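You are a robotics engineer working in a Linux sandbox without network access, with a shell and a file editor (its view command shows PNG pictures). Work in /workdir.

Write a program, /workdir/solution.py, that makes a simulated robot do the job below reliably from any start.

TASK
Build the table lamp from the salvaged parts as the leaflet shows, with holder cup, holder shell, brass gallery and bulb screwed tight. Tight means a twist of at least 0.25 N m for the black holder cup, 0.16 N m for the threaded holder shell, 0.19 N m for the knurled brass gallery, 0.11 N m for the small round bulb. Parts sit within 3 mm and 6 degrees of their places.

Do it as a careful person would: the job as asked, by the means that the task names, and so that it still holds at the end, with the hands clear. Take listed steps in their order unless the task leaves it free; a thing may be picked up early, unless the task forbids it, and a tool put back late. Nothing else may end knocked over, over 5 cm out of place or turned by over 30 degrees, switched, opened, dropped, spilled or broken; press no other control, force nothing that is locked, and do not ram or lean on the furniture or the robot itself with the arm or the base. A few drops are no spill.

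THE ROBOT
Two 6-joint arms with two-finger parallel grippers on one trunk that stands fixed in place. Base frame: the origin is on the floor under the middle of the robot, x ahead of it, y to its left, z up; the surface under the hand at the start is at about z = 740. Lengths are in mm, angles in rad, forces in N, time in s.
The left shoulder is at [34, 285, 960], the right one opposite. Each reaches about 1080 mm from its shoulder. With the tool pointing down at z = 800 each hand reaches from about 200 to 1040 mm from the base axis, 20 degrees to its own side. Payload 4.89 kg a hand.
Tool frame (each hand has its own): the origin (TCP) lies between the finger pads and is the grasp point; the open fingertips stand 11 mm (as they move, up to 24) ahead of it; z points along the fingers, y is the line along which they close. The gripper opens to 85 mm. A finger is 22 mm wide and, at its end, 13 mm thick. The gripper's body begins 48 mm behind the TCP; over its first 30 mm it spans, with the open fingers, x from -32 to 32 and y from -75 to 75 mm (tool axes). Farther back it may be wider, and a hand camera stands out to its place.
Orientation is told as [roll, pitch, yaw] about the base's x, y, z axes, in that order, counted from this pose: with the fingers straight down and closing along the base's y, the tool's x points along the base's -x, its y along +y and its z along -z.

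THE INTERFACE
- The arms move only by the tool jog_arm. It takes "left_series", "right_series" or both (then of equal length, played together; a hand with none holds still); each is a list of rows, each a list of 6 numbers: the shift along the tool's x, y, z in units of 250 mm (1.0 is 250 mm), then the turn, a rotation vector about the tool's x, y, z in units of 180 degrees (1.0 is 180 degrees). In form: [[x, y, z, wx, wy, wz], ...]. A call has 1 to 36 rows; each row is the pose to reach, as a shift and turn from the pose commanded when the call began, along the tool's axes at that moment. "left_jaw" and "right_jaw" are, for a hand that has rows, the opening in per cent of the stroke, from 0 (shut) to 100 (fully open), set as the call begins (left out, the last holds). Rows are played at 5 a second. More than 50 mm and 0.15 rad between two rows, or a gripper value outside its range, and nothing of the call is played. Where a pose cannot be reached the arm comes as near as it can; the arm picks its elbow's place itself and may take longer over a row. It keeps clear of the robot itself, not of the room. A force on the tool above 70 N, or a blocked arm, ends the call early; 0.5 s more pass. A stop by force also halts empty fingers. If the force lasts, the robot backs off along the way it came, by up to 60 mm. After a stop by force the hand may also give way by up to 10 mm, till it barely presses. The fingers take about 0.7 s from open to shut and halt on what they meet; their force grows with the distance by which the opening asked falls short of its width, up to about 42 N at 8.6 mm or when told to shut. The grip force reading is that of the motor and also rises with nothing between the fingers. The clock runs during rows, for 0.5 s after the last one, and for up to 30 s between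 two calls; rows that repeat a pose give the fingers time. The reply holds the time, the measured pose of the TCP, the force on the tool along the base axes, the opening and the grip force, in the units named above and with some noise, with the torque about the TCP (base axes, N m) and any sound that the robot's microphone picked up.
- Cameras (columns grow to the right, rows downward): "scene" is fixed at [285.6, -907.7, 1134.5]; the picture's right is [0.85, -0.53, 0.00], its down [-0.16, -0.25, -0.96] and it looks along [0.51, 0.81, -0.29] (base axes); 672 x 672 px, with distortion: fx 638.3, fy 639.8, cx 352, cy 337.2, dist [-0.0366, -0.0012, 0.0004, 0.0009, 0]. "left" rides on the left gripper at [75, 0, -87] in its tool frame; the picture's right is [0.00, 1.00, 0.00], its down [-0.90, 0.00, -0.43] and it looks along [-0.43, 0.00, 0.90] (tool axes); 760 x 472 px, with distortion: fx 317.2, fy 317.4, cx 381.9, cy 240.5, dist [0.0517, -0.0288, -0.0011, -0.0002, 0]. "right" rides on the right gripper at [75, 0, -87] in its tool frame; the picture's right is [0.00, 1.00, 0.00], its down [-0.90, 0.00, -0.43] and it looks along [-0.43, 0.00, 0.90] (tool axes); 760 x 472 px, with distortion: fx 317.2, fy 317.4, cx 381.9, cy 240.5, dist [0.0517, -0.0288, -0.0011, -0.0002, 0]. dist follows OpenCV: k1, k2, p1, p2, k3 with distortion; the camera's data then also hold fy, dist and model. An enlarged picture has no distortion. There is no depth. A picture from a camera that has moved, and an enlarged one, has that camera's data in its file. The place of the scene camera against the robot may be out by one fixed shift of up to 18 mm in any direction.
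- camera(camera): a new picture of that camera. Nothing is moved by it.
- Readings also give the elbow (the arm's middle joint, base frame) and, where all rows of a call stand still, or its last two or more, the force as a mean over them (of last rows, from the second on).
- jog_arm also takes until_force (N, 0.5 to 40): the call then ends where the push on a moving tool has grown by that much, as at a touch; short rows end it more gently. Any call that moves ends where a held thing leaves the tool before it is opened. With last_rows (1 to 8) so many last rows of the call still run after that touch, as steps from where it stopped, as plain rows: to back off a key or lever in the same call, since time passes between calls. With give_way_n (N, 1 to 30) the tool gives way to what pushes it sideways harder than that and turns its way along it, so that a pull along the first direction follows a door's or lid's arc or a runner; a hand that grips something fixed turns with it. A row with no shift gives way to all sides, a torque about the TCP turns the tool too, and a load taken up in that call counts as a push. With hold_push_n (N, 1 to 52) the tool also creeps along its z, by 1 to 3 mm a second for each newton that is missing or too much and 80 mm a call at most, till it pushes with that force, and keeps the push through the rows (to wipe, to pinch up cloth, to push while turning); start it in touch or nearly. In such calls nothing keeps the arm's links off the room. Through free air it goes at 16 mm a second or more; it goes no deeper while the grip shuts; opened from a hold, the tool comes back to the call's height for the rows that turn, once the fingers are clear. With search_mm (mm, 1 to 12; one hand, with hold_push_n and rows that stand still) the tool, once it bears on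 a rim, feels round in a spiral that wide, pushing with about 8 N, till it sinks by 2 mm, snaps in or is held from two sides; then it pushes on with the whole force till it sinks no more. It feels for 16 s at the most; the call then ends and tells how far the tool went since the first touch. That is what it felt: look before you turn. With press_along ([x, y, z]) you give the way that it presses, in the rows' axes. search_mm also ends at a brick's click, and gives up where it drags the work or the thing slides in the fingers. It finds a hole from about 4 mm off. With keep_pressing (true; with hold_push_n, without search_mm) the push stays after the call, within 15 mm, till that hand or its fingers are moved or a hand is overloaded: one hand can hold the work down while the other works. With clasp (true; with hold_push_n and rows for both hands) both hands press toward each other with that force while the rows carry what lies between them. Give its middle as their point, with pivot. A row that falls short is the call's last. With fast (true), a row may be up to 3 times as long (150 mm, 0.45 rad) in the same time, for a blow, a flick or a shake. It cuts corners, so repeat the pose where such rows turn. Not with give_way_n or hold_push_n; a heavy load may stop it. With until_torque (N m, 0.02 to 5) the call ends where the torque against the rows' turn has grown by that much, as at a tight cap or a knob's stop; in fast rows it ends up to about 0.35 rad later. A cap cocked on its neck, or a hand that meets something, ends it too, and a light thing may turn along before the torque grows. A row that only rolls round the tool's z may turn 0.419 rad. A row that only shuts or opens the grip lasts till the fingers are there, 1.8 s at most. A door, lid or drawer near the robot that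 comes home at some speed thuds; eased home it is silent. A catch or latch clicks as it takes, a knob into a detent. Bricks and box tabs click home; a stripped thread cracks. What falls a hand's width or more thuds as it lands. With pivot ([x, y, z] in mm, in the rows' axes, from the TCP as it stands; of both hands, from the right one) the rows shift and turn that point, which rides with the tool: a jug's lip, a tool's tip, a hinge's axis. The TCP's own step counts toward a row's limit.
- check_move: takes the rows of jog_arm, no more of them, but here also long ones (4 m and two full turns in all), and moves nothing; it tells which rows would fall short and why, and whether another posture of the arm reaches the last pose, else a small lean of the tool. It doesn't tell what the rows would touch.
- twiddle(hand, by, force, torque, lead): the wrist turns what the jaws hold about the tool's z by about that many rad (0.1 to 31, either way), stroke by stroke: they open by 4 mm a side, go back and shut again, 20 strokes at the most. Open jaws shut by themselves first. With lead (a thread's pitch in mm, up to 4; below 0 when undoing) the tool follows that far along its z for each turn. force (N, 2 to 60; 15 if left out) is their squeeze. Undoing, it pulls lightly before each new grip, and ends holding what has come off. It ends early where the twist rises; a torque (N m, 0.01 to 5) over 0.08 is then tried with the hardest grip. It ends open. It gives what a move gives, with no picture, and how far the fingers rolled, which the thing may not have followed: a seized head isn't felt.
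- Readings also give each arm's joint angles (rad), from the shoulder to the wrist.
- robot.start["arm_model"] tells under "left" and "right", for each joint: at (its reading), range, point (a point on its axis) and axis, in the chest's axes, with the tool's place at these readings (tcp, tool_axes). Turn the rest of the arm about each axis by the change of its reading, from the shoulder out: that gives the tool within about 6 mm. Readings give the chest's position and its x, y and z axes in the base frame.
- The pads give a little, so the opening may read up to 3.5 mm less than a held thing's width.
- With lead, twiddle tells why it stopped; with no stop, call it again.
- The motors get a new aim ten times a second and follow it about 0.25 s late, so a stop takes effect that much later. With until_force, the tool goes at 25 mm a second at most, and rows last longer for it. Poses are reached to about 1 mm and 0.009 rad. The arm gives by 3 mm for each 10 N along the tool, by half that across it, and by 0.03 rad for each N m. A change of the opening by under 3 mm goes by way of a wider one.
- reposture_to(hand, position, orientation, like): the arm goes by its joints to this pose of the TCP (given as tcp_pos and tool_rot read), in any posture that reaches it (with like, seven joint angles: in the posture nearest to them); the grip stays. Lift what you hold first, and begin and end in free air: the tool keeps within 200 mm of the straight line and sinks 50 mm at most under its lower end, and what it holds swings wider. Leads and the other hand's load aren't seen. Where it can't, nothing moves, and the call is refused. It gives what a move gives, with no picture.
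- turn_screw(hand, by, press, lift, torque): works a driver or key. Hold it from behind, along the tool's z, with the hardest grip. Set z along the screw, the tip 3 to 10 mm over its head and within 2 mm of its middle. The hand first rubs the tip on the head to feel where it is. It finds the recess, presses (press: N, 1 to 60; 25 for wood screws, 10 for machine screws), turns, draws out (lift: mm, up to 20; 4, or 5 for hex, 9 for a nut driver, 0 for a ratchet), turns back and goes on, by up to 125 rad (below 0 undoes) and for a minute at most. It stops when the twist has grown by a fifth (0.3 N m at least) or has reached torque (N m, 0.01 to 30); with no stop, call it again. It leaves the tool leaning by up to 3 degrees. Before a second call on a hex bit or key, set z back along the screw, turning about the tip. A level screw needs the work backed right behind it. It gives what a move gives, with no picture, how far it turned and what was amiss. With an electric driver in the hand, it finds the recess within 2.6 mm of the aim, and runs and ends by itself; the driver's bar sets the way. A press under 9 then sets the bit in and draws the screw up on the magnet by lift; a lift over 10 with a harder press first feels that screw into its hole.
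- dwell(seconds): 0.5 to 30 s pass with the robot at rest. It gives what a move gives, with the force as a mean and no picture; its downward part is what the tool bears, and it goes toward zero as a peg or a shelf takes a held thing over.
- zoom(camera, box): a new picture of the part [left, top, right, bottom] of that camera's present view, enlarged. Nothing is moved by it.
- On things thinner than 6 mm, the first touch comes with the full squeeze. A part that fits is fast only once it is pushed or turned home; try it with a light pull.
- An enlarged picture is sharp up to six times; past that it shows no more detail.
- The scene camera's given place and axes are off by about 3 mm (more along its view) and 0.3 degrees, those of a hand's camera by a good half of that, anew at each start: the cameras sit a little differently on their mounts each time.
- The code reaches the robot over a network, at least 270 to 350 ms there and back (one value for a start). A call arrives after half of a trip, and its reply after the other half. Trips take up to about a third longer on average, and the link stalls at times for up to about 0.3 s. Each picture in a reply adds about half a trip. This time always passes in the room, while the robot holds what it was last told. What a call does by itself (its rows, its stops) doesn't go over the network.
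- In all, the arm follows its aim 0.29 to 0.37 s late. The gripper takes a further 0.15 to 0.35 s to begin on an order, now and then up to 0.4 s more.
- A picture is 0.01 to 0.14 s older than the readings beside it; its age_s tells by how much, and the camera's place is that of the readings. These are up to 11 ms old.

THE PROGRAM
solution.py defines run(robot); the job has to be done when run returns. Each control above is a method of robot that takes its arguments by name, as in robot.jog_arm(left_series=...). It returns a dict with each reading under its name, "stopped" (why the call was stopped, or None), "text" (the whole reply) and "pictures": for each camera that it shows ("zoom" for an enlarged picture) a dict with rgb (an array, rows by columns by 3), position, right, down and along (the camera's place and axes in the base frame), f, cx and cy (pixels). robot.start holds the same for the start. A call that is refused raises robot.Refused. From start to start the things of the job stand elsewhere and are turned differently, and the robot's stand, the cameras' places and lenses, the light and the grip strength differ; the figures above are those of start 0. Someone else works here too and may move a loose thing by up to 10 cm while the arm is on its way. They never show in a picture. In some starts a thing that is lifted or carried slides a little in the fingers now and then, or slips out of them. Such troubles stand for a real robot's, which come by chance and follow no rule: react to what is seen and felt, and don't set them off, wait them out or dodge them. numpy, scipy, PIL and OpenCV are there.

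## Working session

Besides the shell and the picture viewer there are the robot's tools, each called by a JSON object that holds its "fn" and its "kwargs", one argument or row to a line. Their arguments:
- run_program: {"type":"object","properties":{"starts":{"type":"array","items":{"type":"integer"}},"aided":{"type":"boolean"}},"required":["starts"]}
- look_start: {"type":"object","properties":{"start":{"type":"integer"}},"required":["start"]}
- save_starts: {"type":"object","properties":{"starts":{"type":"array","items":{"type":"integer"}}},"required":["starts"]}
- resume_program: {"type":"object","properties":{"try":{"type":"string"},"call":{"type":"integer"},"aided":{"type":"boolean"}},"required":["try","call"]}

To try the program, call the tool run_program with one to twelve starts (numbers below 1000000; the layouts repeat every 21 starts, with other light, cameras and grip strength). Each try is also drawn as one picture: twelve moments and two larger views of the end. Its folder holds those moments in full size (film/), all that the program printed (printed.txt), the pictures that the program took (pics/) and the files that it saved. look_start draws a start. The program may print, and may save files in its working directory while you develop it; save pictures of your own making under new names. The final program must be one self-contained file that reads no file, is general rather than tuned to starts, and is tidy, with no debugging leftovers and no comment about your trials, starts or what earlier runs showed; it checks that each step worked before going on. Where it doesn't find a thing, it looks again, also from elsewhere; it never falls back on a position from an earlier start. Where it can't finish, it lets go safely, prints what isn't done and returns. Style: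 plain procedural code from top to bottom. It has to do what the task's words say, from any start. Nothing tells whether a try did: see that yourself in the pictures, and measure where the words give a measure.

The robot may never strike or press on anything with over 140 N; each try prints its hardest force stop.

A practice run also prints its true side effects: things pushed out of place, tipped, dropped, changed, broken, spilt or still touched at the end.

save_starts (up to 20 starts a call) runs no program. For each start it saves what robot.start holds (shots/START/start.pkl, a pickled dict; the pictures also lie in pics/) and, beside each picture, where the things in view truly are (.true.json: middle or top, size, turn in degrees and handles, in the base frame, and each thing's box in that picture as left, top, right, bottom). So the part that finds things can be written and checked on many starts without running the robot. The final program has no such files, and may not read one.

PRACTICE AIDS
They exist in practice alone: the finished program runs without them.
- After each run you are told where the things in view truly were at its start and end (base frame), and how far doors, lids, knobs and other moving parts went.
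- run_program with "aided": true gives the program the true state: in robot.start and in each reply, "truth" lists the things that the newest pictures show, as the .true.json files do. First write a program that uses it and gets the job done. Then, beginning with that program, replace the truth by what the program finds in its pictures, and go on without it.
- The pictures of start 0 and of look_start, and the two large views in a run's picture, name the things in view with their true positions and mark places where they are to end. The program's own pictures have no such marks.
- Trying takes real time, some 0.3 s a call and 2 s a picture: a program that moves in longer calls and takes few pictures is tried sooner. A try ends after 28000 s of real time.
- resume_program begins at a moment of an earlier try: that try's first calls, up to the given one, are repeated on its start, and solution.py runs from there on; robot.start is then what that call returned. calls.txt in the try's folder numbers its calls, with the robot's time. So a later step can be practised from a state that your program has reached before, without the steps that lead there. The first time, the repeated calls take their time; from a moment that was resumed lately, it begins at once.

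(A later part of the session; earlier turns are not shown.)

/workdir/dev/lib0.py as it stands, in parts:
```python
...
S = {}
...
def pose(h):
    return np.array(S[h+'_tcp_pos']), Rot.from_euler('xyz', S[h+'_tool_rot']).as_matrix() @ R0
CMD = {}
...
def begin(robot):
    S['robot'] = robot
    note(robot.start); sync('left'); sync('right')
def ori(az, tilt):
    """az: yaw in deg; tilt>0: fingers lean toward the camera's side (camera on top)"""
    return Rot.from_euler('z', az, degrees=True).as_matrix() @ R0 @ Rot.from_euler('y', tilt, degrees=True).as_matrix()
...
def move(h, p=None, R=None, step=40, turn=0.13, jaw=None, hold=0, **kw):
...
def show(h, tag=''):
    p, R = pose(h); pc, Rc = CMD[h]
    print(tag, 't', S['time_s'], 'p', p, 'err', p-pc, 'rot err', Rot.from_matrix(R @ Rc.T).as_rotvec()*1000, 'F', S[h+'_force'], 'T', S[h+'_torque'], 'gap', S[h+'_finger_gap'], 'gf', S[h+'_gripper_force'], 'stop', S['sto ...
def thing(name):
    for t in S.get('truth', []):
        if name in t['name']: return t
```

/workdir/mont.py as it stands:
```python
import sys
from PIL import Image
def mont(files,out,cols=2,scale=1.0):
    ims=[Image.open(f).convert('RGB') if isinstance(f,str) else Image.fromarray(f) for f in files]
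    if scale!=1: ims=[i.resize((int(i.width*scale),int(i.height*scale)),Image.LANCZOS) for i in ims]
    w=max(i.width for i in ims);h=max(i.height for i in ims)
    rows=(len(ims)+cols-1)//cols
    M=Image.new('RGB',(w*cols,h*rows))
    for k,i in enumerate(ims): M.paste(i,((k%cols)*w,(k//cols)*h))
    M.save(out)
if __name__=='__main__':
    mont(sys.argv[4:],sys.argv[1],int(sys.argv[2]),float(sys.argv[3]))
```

```bash
cd /workdir; cut -c1-420 runs/004_start0/printed.txt; ls runs/004_start0/pics
```

```text
time_s: 1.7
left_tcp_pos: [526.2, 193.4, 1063.7]
left_tool_rot: [0.0, 0.0, 0.0]
left_force: [-0.4, 0.2, -0.1]
left_torque: [-0.02, 0.0, -0.03]
left_finger_gap: 85.0
left_gripper_force: 0.1
left_joint angles: [0.19, 0.038, 0.0, 1.735, 1.773, 1.571, 0.19]
left_elbow: [74.5, 411.3, 1387.0]
right_tcp_pos: [699.6, -297.9, 948.0]
right_tool_rot: [0.0, 0.004, 0.0]
right_force: [-0.4, -0.3, -0.3]
right_torque: [0.01, 0.05, 0.0]
right_finger_gap: 85.0
right_gripper_force: 0.0
right_joint angles: [-0.019, 0.433, 0.0, 1.546, 1.976, 1.571, -0.019]
right_elbow: [236.5, -418.8, 1346.6]
right joints allow a turn about the tool's z of: [2.967, -2.967]
chest position: [-0.0, -0.1, 959.9]
chest axes: [[1.0, 0.0, 0.0], [0.0, 1.0, 0.0], [0.0, 0.0, 1.0]] ['stopped', 'text', 'time_s', 'left_tcp_pos', 'left_tool_rot', 'left_force', 'left_torque', 'left_finger_gap', 'left_gripper_force', 'left_joint angles', 'left_elbow', 'right_tcp_pos', 'right_tool_rot', 'right_force', 'right_torque', 'right_finger_gap', 'right_gripper_force', 'right_joint angles', 'right_elbow', "right joints allow a turn about the tool'
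 t 1.7 p [ 699.6 -297.9  948. ] err [-0.4  2.1 -2. ] rot err [0. 4. 0.] F [-0.4, -0.3, -0.3] T [0.01, 0.05, 0.0] gap 85.0 gf 0.0 stop None
 t 3.5 p [ 699.6 -298.2  948. ] err [-0.4  1.8 -2. ] rot err [0. 0. 0.] F [-0.3, 0.1, 0.5] T [0.01, -0.01, 0.0] gap 85.0 gf 0.1 stop None
1.4289681911468506
 t 5.4 p [ 699.6 -298.2  948. ] err [-0.4  1.8 -2. ] rot err [0. 0. 0.] F [0.3, 0.4, 0.0] T [0.0, 0.02, 0.02] gap 85.0 gf 0.1 stop None
time_s: 5.4
left_tcp_pos: [526.1, 193.3, 1063.7]
left_tool_rot: [0.0, 0.0, 0.0]
left_force: [-0.3, -0.1, -0.7]
left_mean force: [0.02, 0.0, -0.29]
left_torque: [-0.01, 0.0, 0.0]
left_finger_gap: 85.0
left_gripper_force: 0.0
left_joint angles: [0.19, 0.038, 0.0, 1.735, 1.773, 1.571, 0.19]
left_elbow: [74.5, 411.3, 1387.0]
right_tcp_pos: [699.6, -298.2, 948.0]
right_tool_rot: [0.0, 0.0, 0.0]
right_force: [0.3, 0.4, 0.0]
right_mean force: [-0.13, -0.04, -0.01]
right_torque: [0.0, 0.02, 0.02]
right_finger_gap: 85.0
right_gripper_force: 0.1
right_joint angles: [-0.019, 0.431, 0.0, 1.55, 1.981, 1.571, -0.019]
right_elbow: [236.5, -418.8, 1346.6]
chest position: [-0.1, -0.1, 959.9]
chest axes: [[1.0, 0.0, 0.0], [0.0, 1.0, 0.0], [0.0, 0.0, 1.0]]
 t 7.1 p [ 665.4 -304.   850. ] err [0.4 2.  0. ] rot err [0. 0. 0.] F [0.2, 0.2, -0.3] T [-0.01, 0.0, 0.0] gap 85.0 gf 0.0 stop None
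 t 9.0 p [ 665.4 -303.9  850. ] err [0.4 2.1 0. ] rot err [0. 0. 0.] F [-0.1, -0.1, 0.0] T [0.02, 0.0, -0.03] gap 85.0 gf 0.0 stop None
 t 10.1 p [ 666.1 -304.8  829. ] err [ 1.1  1.2 -1. ] rot err [0. 1. 0.] F [0.0, 0.6, 0.3] T [-0.01, -0.02, 0.02] gap 85.0 gf 0.1 stop None
 t 12.0 p [ 666.  -304.8  829.3] err [ 1.   1.2 -0.7] rot err [0. 0. 0.] F [-0.8, -0.5, -0.8] T [0.03, 0.0, 0.0] gap 85.0 gf 0.0 stop None
 t 13.2 p [ 665.4 -305.8  848.5] err [ 0.4  0.2 -1.5] rot err [ 0. -2.  0.] F [0.8, 0.3, 0.4] T [0.02, 0.0, 0.0] gap 85.0 gf 0.0 stop None
 t 15.1 p [ 665.3 -305.6  848.5] err [ 0.3  0.4 -1.5] rot err [0. 0. 0.] F [-0.8, -0.3, 0.8] T [-0.01, -0.02, 0.0] gap 85.0 gf 0.1 stop None
 t 16.2 p [ 666.9 -305.1  848.7] err [-0.1  0.9 -1.3] rot err [0. 0. 0.] F [-0.9, -0.3, 0.7] T [-0.02, -0.03, 0.03] gap 85.0 gf 0.1 stop None
 t 18.1 p [ 666.8 -305.2  848.6] err [-0.2  0.8 -1.4] rot err [0. 0. 0.] F [-0.3, 1.0, -0.7] T [-0.02, 0.0, 0.0] gap 85.0 gf 0.1 stop None
 t 19.3 p [ 667.2 -304.3  848.7] err [ 0.2  0.7 -1.3] rot err [0. 0. 0.] F [0.6, 0.2, -0.2] T [0.0, 0.0, 0.02] gap 85.0 gf 0.1 stop None
 t 21.1 p [ 667.2 -304.3  848.6] err [ 0.2  0.7 -1.4] rot err [0. 0. 0.] F [0.1, -0.8, 0.1] T [0.04, -0.01, 0.0] gap 85.0 gf 0.1 stop None
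 t 22.3 p [ 666.7 -305.2  849.7] err [-0.3  0.3 -0.3] rot err [0. 0. 0.] F [-0.7, 0.5, -1.3] T [0.0, 0.0, -0.04] gap 85.0 gf 0.1 stop None
 t 24.2 p [ 666.7 -305.1  849.8] err [-0.3  0.4 -0.2] rot err [0. 0. 0.] F [0.8, -0.3, 0.2] T [0.01, 0.02, 0.01] gap 85.0 gf 0.1 stop None
dict_keys(['stopped', 'text', 'taken', 'truth', 'pictures']) taken 2.161808490753174 {'position': array([ 592.1, -304.8,  937. ]), 'right': array([ 0.,  1., -0.]), 'down': array([ 0.9 , -0.  ,  0.43]), 'along': array([ 0.43, -0.  , -0.9 ]), 'f': 317.2, 'cx': 381.9, 'cy': 240.5, 'fy': 317.4, 'dist': array([ 0.05, -0.03, -0.  , -0.  ,  0.  ]), 'model': 'radial', 'age_s': 0.04}
dict_keys(['stopped', 'text', '2.97 times; it has an f, cx and cy of its own', 'truth', 'pictures']) (473, 760, 3) {'position': array([ 592.1, -304.8,  937. ]), 'right': array([ 0.,  1., -0.]), 'down': array([ 0.9 , -0.  ,  0.43]), 'along': array([ 0.43, -0.  , -0.9 ]), 'f': 941.5, 'cx': 385.5, 'cy': 119.9, 'age_s': 0.037}
{'stopped': None, 'text': 'right hand would fall short: row 1 (row 1: joint 3 at its end (1 is at the shoulder); short by 26.0 mm and 0.0 rad; no clear posture reaches the last pose from here; it does with the tool turned by [0.367, -0.367, 0.0] rad about the base axes)', 'right hand would fall short': 'row 1 (row 1: joint 3 at its end (1 is at the shoulder); short by 26.0 mm and 0.0 rad; no clear posture reaches the
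 t 29.6 p [ 665.2 -305.3  950.3] err [0.2 0.7 0.3] rot err [ 0.   0.  -1.4] F [0.0, 0.0, -0.4] T [0.04, 0.0, 0.02] gap 85.0 gf 0.1 stop None
[-0.031, 0.351, 0.0, 1.658, 2.009, 1.571, -0.817]
 t 32.0 p [ 665.7 -306.6  950.2] err [ 0.7 -0.6  0.2] rot err [-0.   2.   0.2] F [-0.6, 0.1, 0.1] T [0.0, -0.01, 0.01] gap 85.0 gf 0.0 stop None
[-0.035, 0.353, 0.0, 1.656, 2.007, 1.571, -1.606]
 t 34.4 p [ 665.8 -305.4  949.7] err [ 0.8  0.6 -0.3] rot err [-1.41  1.42 -1.19] F [-0.2, 0.6, -0.3] T [-0.02, 0.02, -0.01] gap 85.0 gf 0.0 stop None
[-0.031, 0.354, 0.0, 1.655, 2.007, 1.573, -2.386]
 t 36.4 p [ 664.3 -305.6  949.5] err [-0.7  0.4 -0.5] rot err [-3.59  2.66  1.94] F [-0.4, 0.3, -0.1] T [-0.02, -0.02, 0.01] gap 85.0 gf 0.0 stop None
[-0.031, 0.351, 0.0, 1.662, 2.011, 1.574, -3.0]
 t 39.0 p [ 663.9 -305.5  950.5] err [-1.1  0.5  0.5] rot err [ 2.78 -2.23 -1.66] F [0.8, 0.2, 0.4] T [-0.01, 0.01, -0.02] gap 85.0 gf 0.1 stop None
[0.201, 0.384, 0.0, 1.986, 2.875, 2.201, -2.32]
 t 41.9 p [ 663.9 -305.4  950.3] err [-1.1  0.6  0.3] rot err [ 0.57 -1.43 -1.78] F [-1.1, 0.2, -0.5] T [0.02, 0.05, -0.02] gap 50.9 gf 0.1 stop None
 t 43.5 p [ 663.9 -305.4  950.3] err [-1.1  0.6  0.3] rot err [ 0.57 -1.43 -1.78] F [0.1, 0.0, -0.5] T [-0.02, 0.01, -0.02] gap 33.8 gf 0.1 stop None
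 t 45.1 p [ 663.9 -305.4  950.3] err [-1.1  0.6  0.3] rot err [ 0.57 -1.43 -1.78] F [-0.5, 0.3, 0.8] T [-0.02, 0.01, 0.0] gap 17.2 gf 0.0 stop None
 t 46.7 p [ 663.9 -305.4  950.3] err [-1.1  0.6  0.3] rot err [ 0.57 -1.43 -1.78] F [-0.3, 0.3, 0.5] T [-0.03, -0.01, 0.01] gap 0.0 gf 31.4 stop None
000_left.json
000_left.png
000_right.json
000_right.png
000_scene.json
000_scene.png
020_right.json
020_right.png
021_zoom.json
021_zoom.png
031_scene.json
031_scene.png
032_right.json
032_right.png
038_right.json
038_right.png
```

```bash
cd /workdir; P=runs/004_start0/pics; python3 mont.py /tmp/a.png 2 1 $P/020_right.png $P/021_zoom.png $P/032_right.png $P/038_right.png $P/031_scene.png runs/004_start0/film/11*; python3 -c "
from PIL import Image
import glob
for f in glob.glob('/workdir/runs/004_start0/film/*')+['/workdir/runs/004_start0/film.png']: print(f, Image.open(f).size)"
```

```text
/workdir/runs/004_start0/film/05_24s.png (640, 400)
/workdir/runs/004_start0/film/03_12s.png (640, 400)
/workdir/runs/004_start0/film/08_39s.png (640, 400)
/workdir/runs/004_start0/film/11_47s.png (640, 400)
/workdir/runs/004_start0/film/01_6s.png (640, 400)
/workdir/runs/004_start0/film/10_45s.png (640, 400)
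/workdir/runs/004_start0/film/09_39s.png (640, 400)
/workdir/runs/004_start0/film/07_37s.png (640, 400)
/workdir/runs/004_start0/film/00_0s.png (640, 400)
/workdir/runs/004_start0/film/06_30s.png (640, 400)
/workdir/runs/004_start0/film/04_18s.png (640, 400)
/workdir/runs/004_start0/film/02_12s.png (640, 400)
/workdir/runs/004_start0/film.png (1280, 1000)
```

View /tmp/a.png

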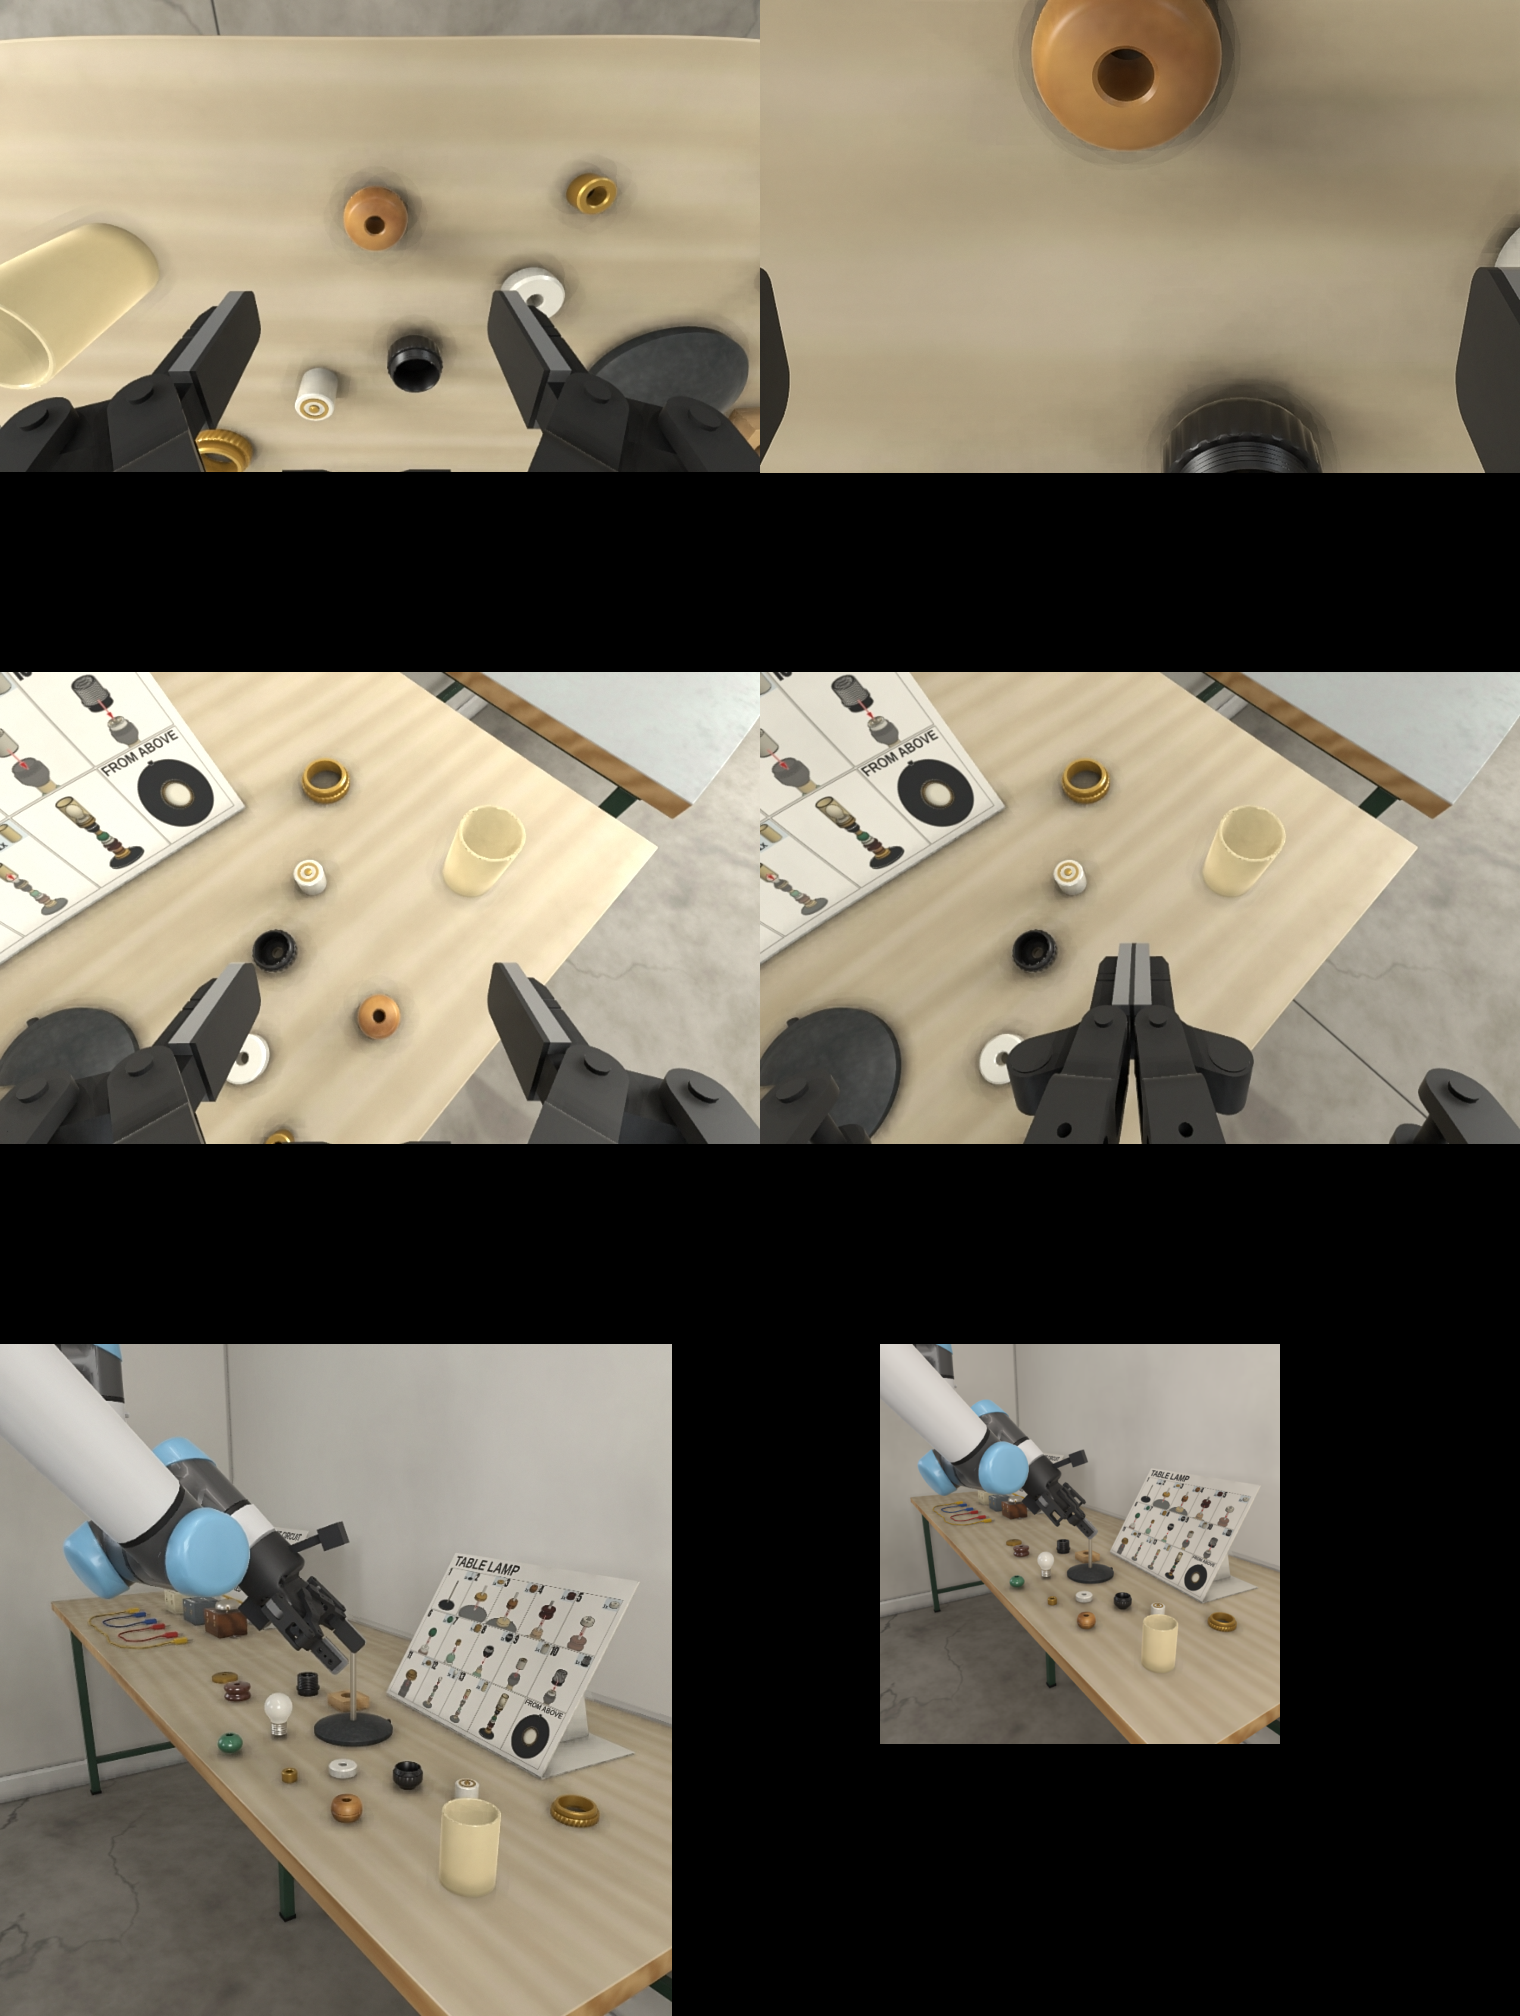

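```bash
cd /workdir; cat >> dev/lib0.py <<'EOF'
def project(pic, P):
    P = np.atleast_2d(P) - pic['position']
    x, y, z = P @ pic['right'], P @ pic['down'], P @ pic['along']
    x, y = x/z, y/z
    if 'dist' in pic:
        k1, k2, p1, p2, k3 = pic['dist']; r2 = x*x+y*y
        g = 1+k1*r2+k2*r2*r2+k3*r2**3
        x, y = x*g+2*p1*x*y+p2*(r2+2*x*x), y*g+p1*(r2+2*y*y)+2*p2*x*y
    return np.stack([pic['f']*x+pic['cx'], pic.get('fy', pic['f'])*y+pic['cy']], -1)
def save(name, obj): pickle.dump(obj, open(name+'.pkl', 'wb'))
def hand_cam(h):
    p, R = pose(h); c = dict(S['robot'].start['pictures'][h])
    c.update(position=p+R@[75,0,-87], right=R@[0,1,0], down=R@[-.903,0,-.43], along=R@[-.43,0,.903]); return c
def zoom_at(cam, P, half):
    c = S['robot'].start['pictures']['scene'] if cam == 'scene' else hand_cam(cam)
    u, v = project(c, P)[0]; H, W = c['rgb'].shape[:2]
    hw = half*c['f']/np.linalg.norm(np.array(P)-c['position'])*W/H; hh = hw*H/W
    box = [int(max(0,u-hw)), int(max(0,v-hh)), int(min(W,u+hw)), int(min(H,v+hh))]
    r = S['robot'].zoom(camera=cam, box=box)
    if 'truth' in r: S['truth'] = r['truth']
    return r['pictures']['zoom']
EOF
cat > dev/e2.py <<'EOF'
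def run(robot):
    begin(robot)
    T = robot.start['truth']
    out = {}
    for t in T:
        if 'leaf' in t['name']: continue
        out[t['name']] = [t, zoom_at('scene', t['centre'], max(t['size'])*0.7)]
    for t in T:
        if 'leaf' in t['name']: continue
        c = np.array(t['centre']); h = 'left' if c[1] > 0 else 'right'
        top = t['foot_top_z'][1]
        move(h, [CMD[h][0][0], CMD[h][0][1], 950])
        move(h, [c[0]+60, c[1], 950]); move(h, [c[0]+60, c[1], max(top+45, 850 if abs(c[0]+60-838)>90 or abs(c[1]+111)>130 else 930)])
        out[t['name']].append(zoom_at(h, [c[0],c[1],top], 35))
    save('close', out)
EOF
cat dev/lib0.py dev/e2.py > solution.py
```

```text
(no output)
```

{"fn": "run_program", "kwargs": {
  "starts": [1],
  "aided": true
}}

```text
start 1: the program ran to its end; ended at 91 s after 70 calls; force stops 0; side effects: none; picture: runs/005_start1/film.png
truly, at the start (base frame, mm): cast iron lamp base middle [838.0, -111.0, 816.0], turned 95.0 degrees; brass foot cup middle [791.0, 65.0, 746.0], turned 35.0 degrees; turned oak barrel middle [665.0, -163.0, 752.0], turned -111.0 degrees; brown reel insulator middle [684.0, -36.0, 754.0], turned 152.0 degrees; white porcelain disc middle [785.0, -298.0, 747.0], turned -112.0 degrees; green glazed ball middle [693.0, 126.0, 754.0], turned 105.0 degrees; brass neck sleeve middle [873.0, 129.0, 747.0], turned 13.0 degrees; porcelain holder insert middle [635.0, -257.0, 753.0], turned 123.0 degrees; cream glass shade middle [681.0, -481.0, 780.0], turned 54.0 degrees; black holder cup middle [876.0, -246.0, 754.0], turned 40.0 degrees; threaded holder shell middle [662.0, 59.0, 759.0], turned 11.0 degrees; knurled brass gallery middle [687.0, -367.0,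 748.0], turned -124.0 degrees; small round bulb middle [827.0, 194.0, 776.0], turned -64.0 degrees; lamp leaflet middle [1078.0, -248.0, 873.0], turned -86.0 degrees; wooden bulb stand middle [880.0, 40.0, 751.0], turned -90.0 degrees
truly, at the end (base frame, mm): cast iron lamp base middle [786.0, -176.0, 816.0], turned 96.0 degrees; brass foot cup middle [791.0, 65.0, 746.0], turned 35.0 degrees; turned oak barrel middle [665.0, -163.0, 752.0], turned -111.0 degrees; brown reel insulator middle [684.0, -36.0, 754.0], turned 152.0 degrees; white porcelain disc middle [785.0, -298.0, 747.0], turned -112.0 degrees; green glazed ball middle [693.0, 126.0, 754.0], turned 105.0 degrees; brass neck sleeve middle [873.0, 129.0, 747.0], turned 13.0 degrees; porcelain holder insert middle [635.0, -257.0, 753.0], turned 123.0 degrees; cream glass shade middle [681.0, -481.0, 780.0], turned 54.0 degrees; black holder cup middle [876.0, -246.0, 754.0], turned 40.0 degrees; threaded holder shell middle [662.0, 59.0, 759.0], turned 11.0 degrees; knurled brass gallery middle [687.0, -367.0, 748.0], turned -124.0 degrees; small round bulb middle [827.0, 194.0, 776.0], turned -64.0 degrees; wooden bulb stand middle [880.0, 40.0, 751.0], turned -90.0 degrees; lamp leaflet middle [1078.0, -248.0, 873.0], turned -86.0 degrees
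```

```bash
cd /workdir; python3 - <<'EOF'
import pickle, numpy as np, cv2, sys
from mont import mont
sys.path.insert(0,'dev')
from lib0 import project
o=pickle.load(open('runs/005_start1/close.pkl','rb'))
mont([v[1]['rgb'] for v in o.values()][:12],'/tmp/a.png',4,0.7)
mont([v[2]['rgb'][:,130:630] for v in o.values()],'/tmp/b.png',4,0.9)
print([(k,v[1]['f'],v[2]['f']) for k,v in o.items()])
EOF
```

```text
[('cast iron lamp base', 2953.5, 907.6), ('brass foot cup', 7453.7, 1264.5), ('turned oak barrel', 10492.0, 1178.1), ('brown reel insulator', 7618.6, 1145.5), ('white porcelain disc', 10492.0, 1250.8), ('green glazed ball', 9165.2, 1178.6), ('brass neck sleeve', 10492.0, 1267.7), ('porcelain holder insert', 10492.0, 1161.6), ('cream glass shade', 6549.7, 900.8), ('black holder cup', 10492.0, 1161.6), ('threaded holder shell', 7846.6, 1097.4), ('knurled brass gallery', 8384.0, 1220.2), ('small round bulb', 5384.5, 934.6), ('wooden bulb stand', 7824.2, 1287.3)]
```

View /tmp/a.png

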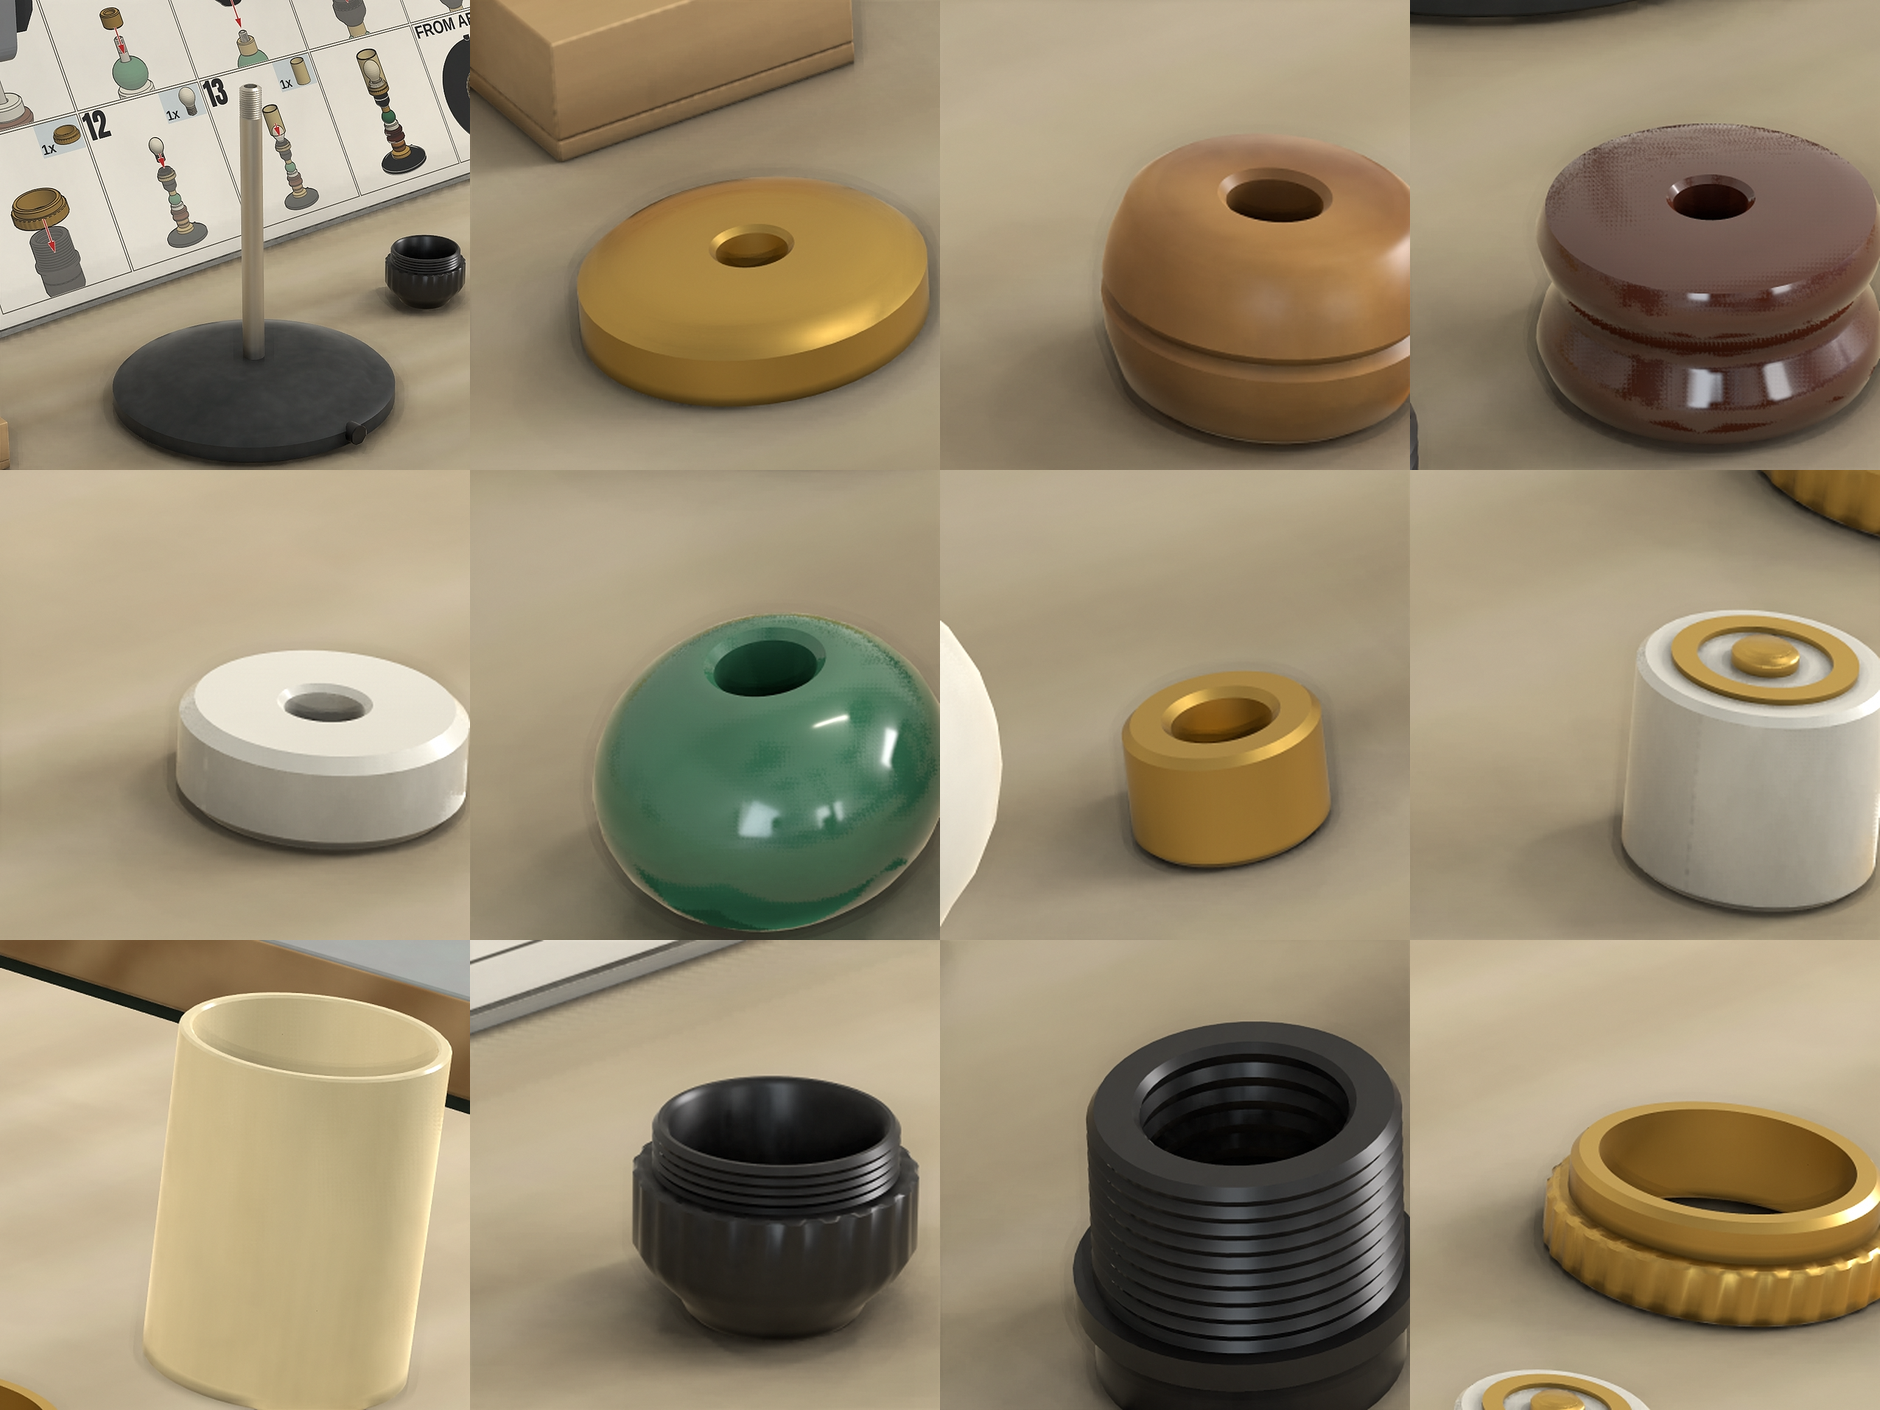

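View /tmp/b.png

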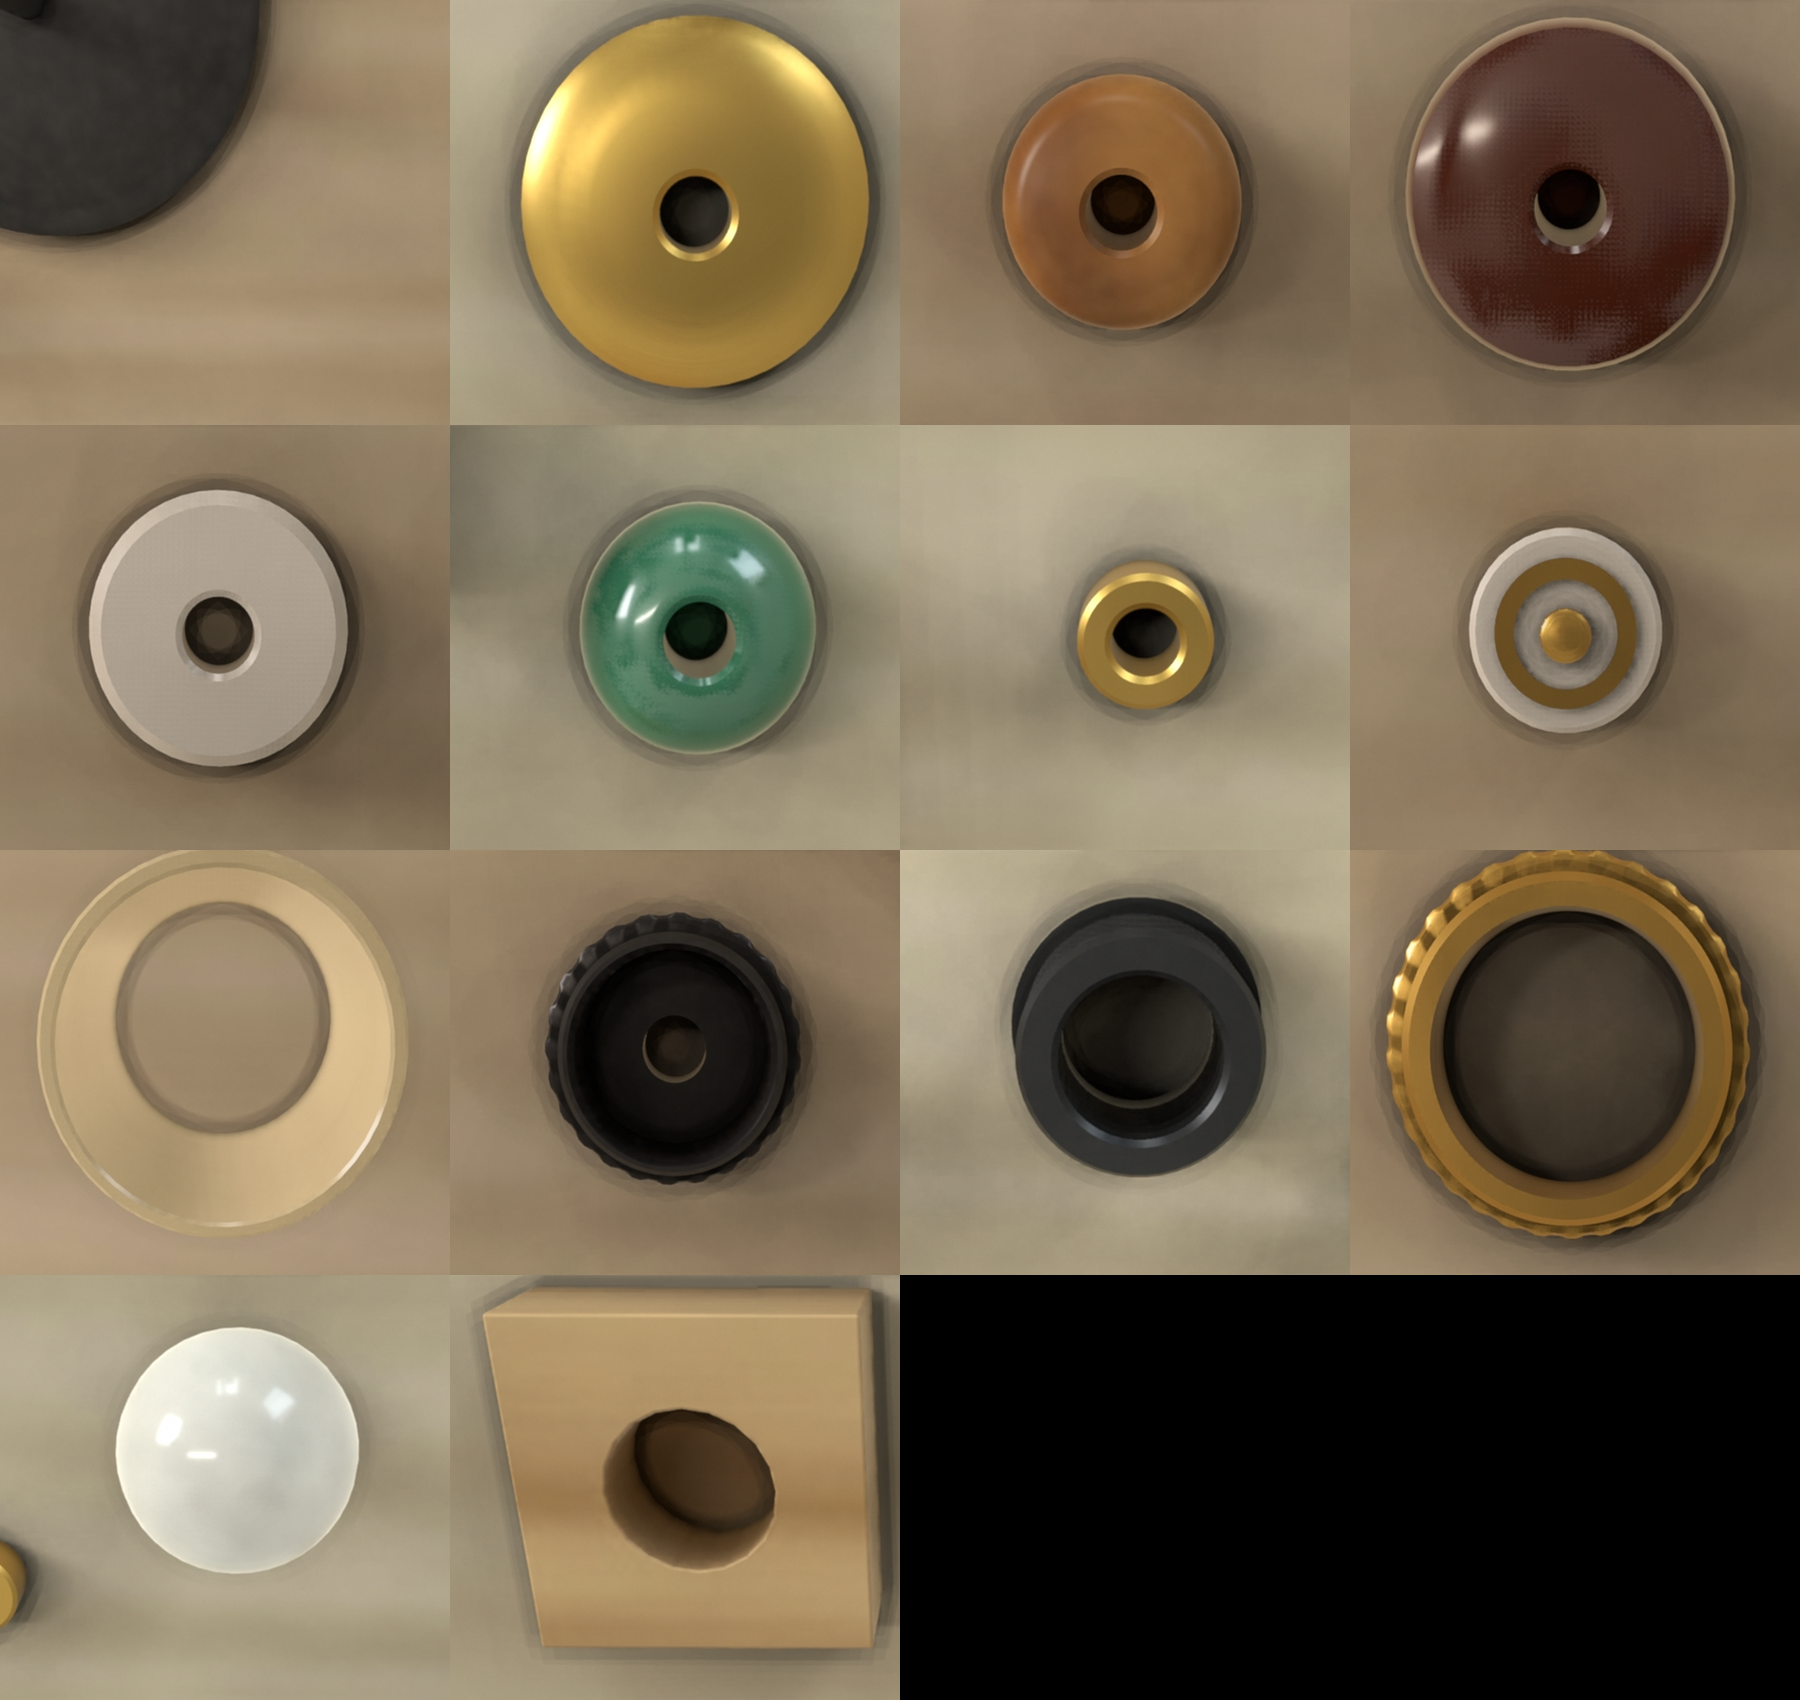

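```bash
cd /workdir; cat >> dev/lib0.py <<'EOF'
def tip(gap): return 11 + 0.94*(np.sqrt(57.2**2-(gap/2-4.9)**2)-43.1)
def fine(h, p, R=None, tol=0.3, n=4):
    p = np.array(p, float)
    move(h, p, R)
    for _ in range(n):
        e = p - pose(h)[0]
        if np.linalg.norm(e) < tol: break
        move(h, CMD[h][0]+e)
def look():
    r = S['robot'].camera(camera='scene'); S['truth'] = r['truth']
def grip_point(R, gap):
    """offset from TCP to the lowest corner (or the middle of the tip if upright)"""
    s = R[2,0]
    x = 0 if abs(s) < 0.05 else -11*np.sign(s)
    return R @ [x, 0, tip(gap)]
def jaw(h, mm): return move(h, jaw=min(100, mm/0.85))
EOF
cat > dev/e3.py <<'EOF'
def run(robot):
    begin(robot)
    h = 'right'
    move(h, [780,-72,960], ori(0,0), jaw=50)
    look(); b = thing('base')['centre']; print(b)
    fine(h, [b[0],b[1],930]); fine(h, [b[0],b[1],872]); show(h)
    jaw(h, 0); show(h, 'shut')
    move(h, [b[0],b[1],892], step=10); show(h, 'lift')
    move(h, [b[0],b[1],975], step=25); show(h, 'lift')
    move(h, [650,90,975], step=25); show(h)
    move(h, [650,90,880], step=25); show(h)
    move(h, [650,90,865], step=2, until_force=5); show(h)
    jaw(h, 50); show(h)
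    move(h, [650,90,1000]); move(h, [600,-350,1000], jaw=100)
    look(); print(thing('base')); b = thing('base')['centre']
    h = 'left'
    c = thing('foot')['centre']
    R = ori(110, 50)
    move(h, [c[0],c[1],1000], R, jaw=80); show(h); print(S['left_joint angles'])
    g = grip_point(R, 54)
    fine(h, np.array([c[0],c[1],800])-g); show(h)
    fine(h, np.array([c[0],c[1],750])-g); show(h)
    move(h, np.array([c[0],c[1],736])-g, step=2, until_force=3); show(h, 'touch'); print('corner', pose(h)[0]+grip_point(R,68))
    fine(h, np.array([c[0],c[1],741.5])-g); show(h)
    zoom_at('scene', pose(h)[0], 150)
    jaw(h, 0); show(h, 'shut'); robot.camera(camera=h)
    move(h, CMD[h][0]+[0,0,200]); show(h); look(); print(thing('foot'), pose(h)[0]+g)
    robot.camera(camera=h); zoom_at('scene', pose(h)[0], 150)
    R = ori(110, 50); g = grip_point(R, 54)
    fine(h, np.array([b[0],b[1],900])-g, R); show(h); look(); print(thing('foot'), thing('base'))
    zoom_at(h, pose(h)[0]+g, 35)
    move(h, np.array([b[0],b[1],875])-g, step=2, until_force=5); show(h, 'thread')
    look(); print(thing('foot'), thing('base'))
    if not S['stopped']:
        move(h, np.array([b[0],b[1],755])-g, step=5, until_force=8); show(h, 'down')
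        look(); print(thing('foot'), thing('base'))
    zoom_at('scene', [b[0],b[1],820], 120)
EOF
cat dev/lib0.py dev/e3.py > solution.py
```

```text
(no output)
```

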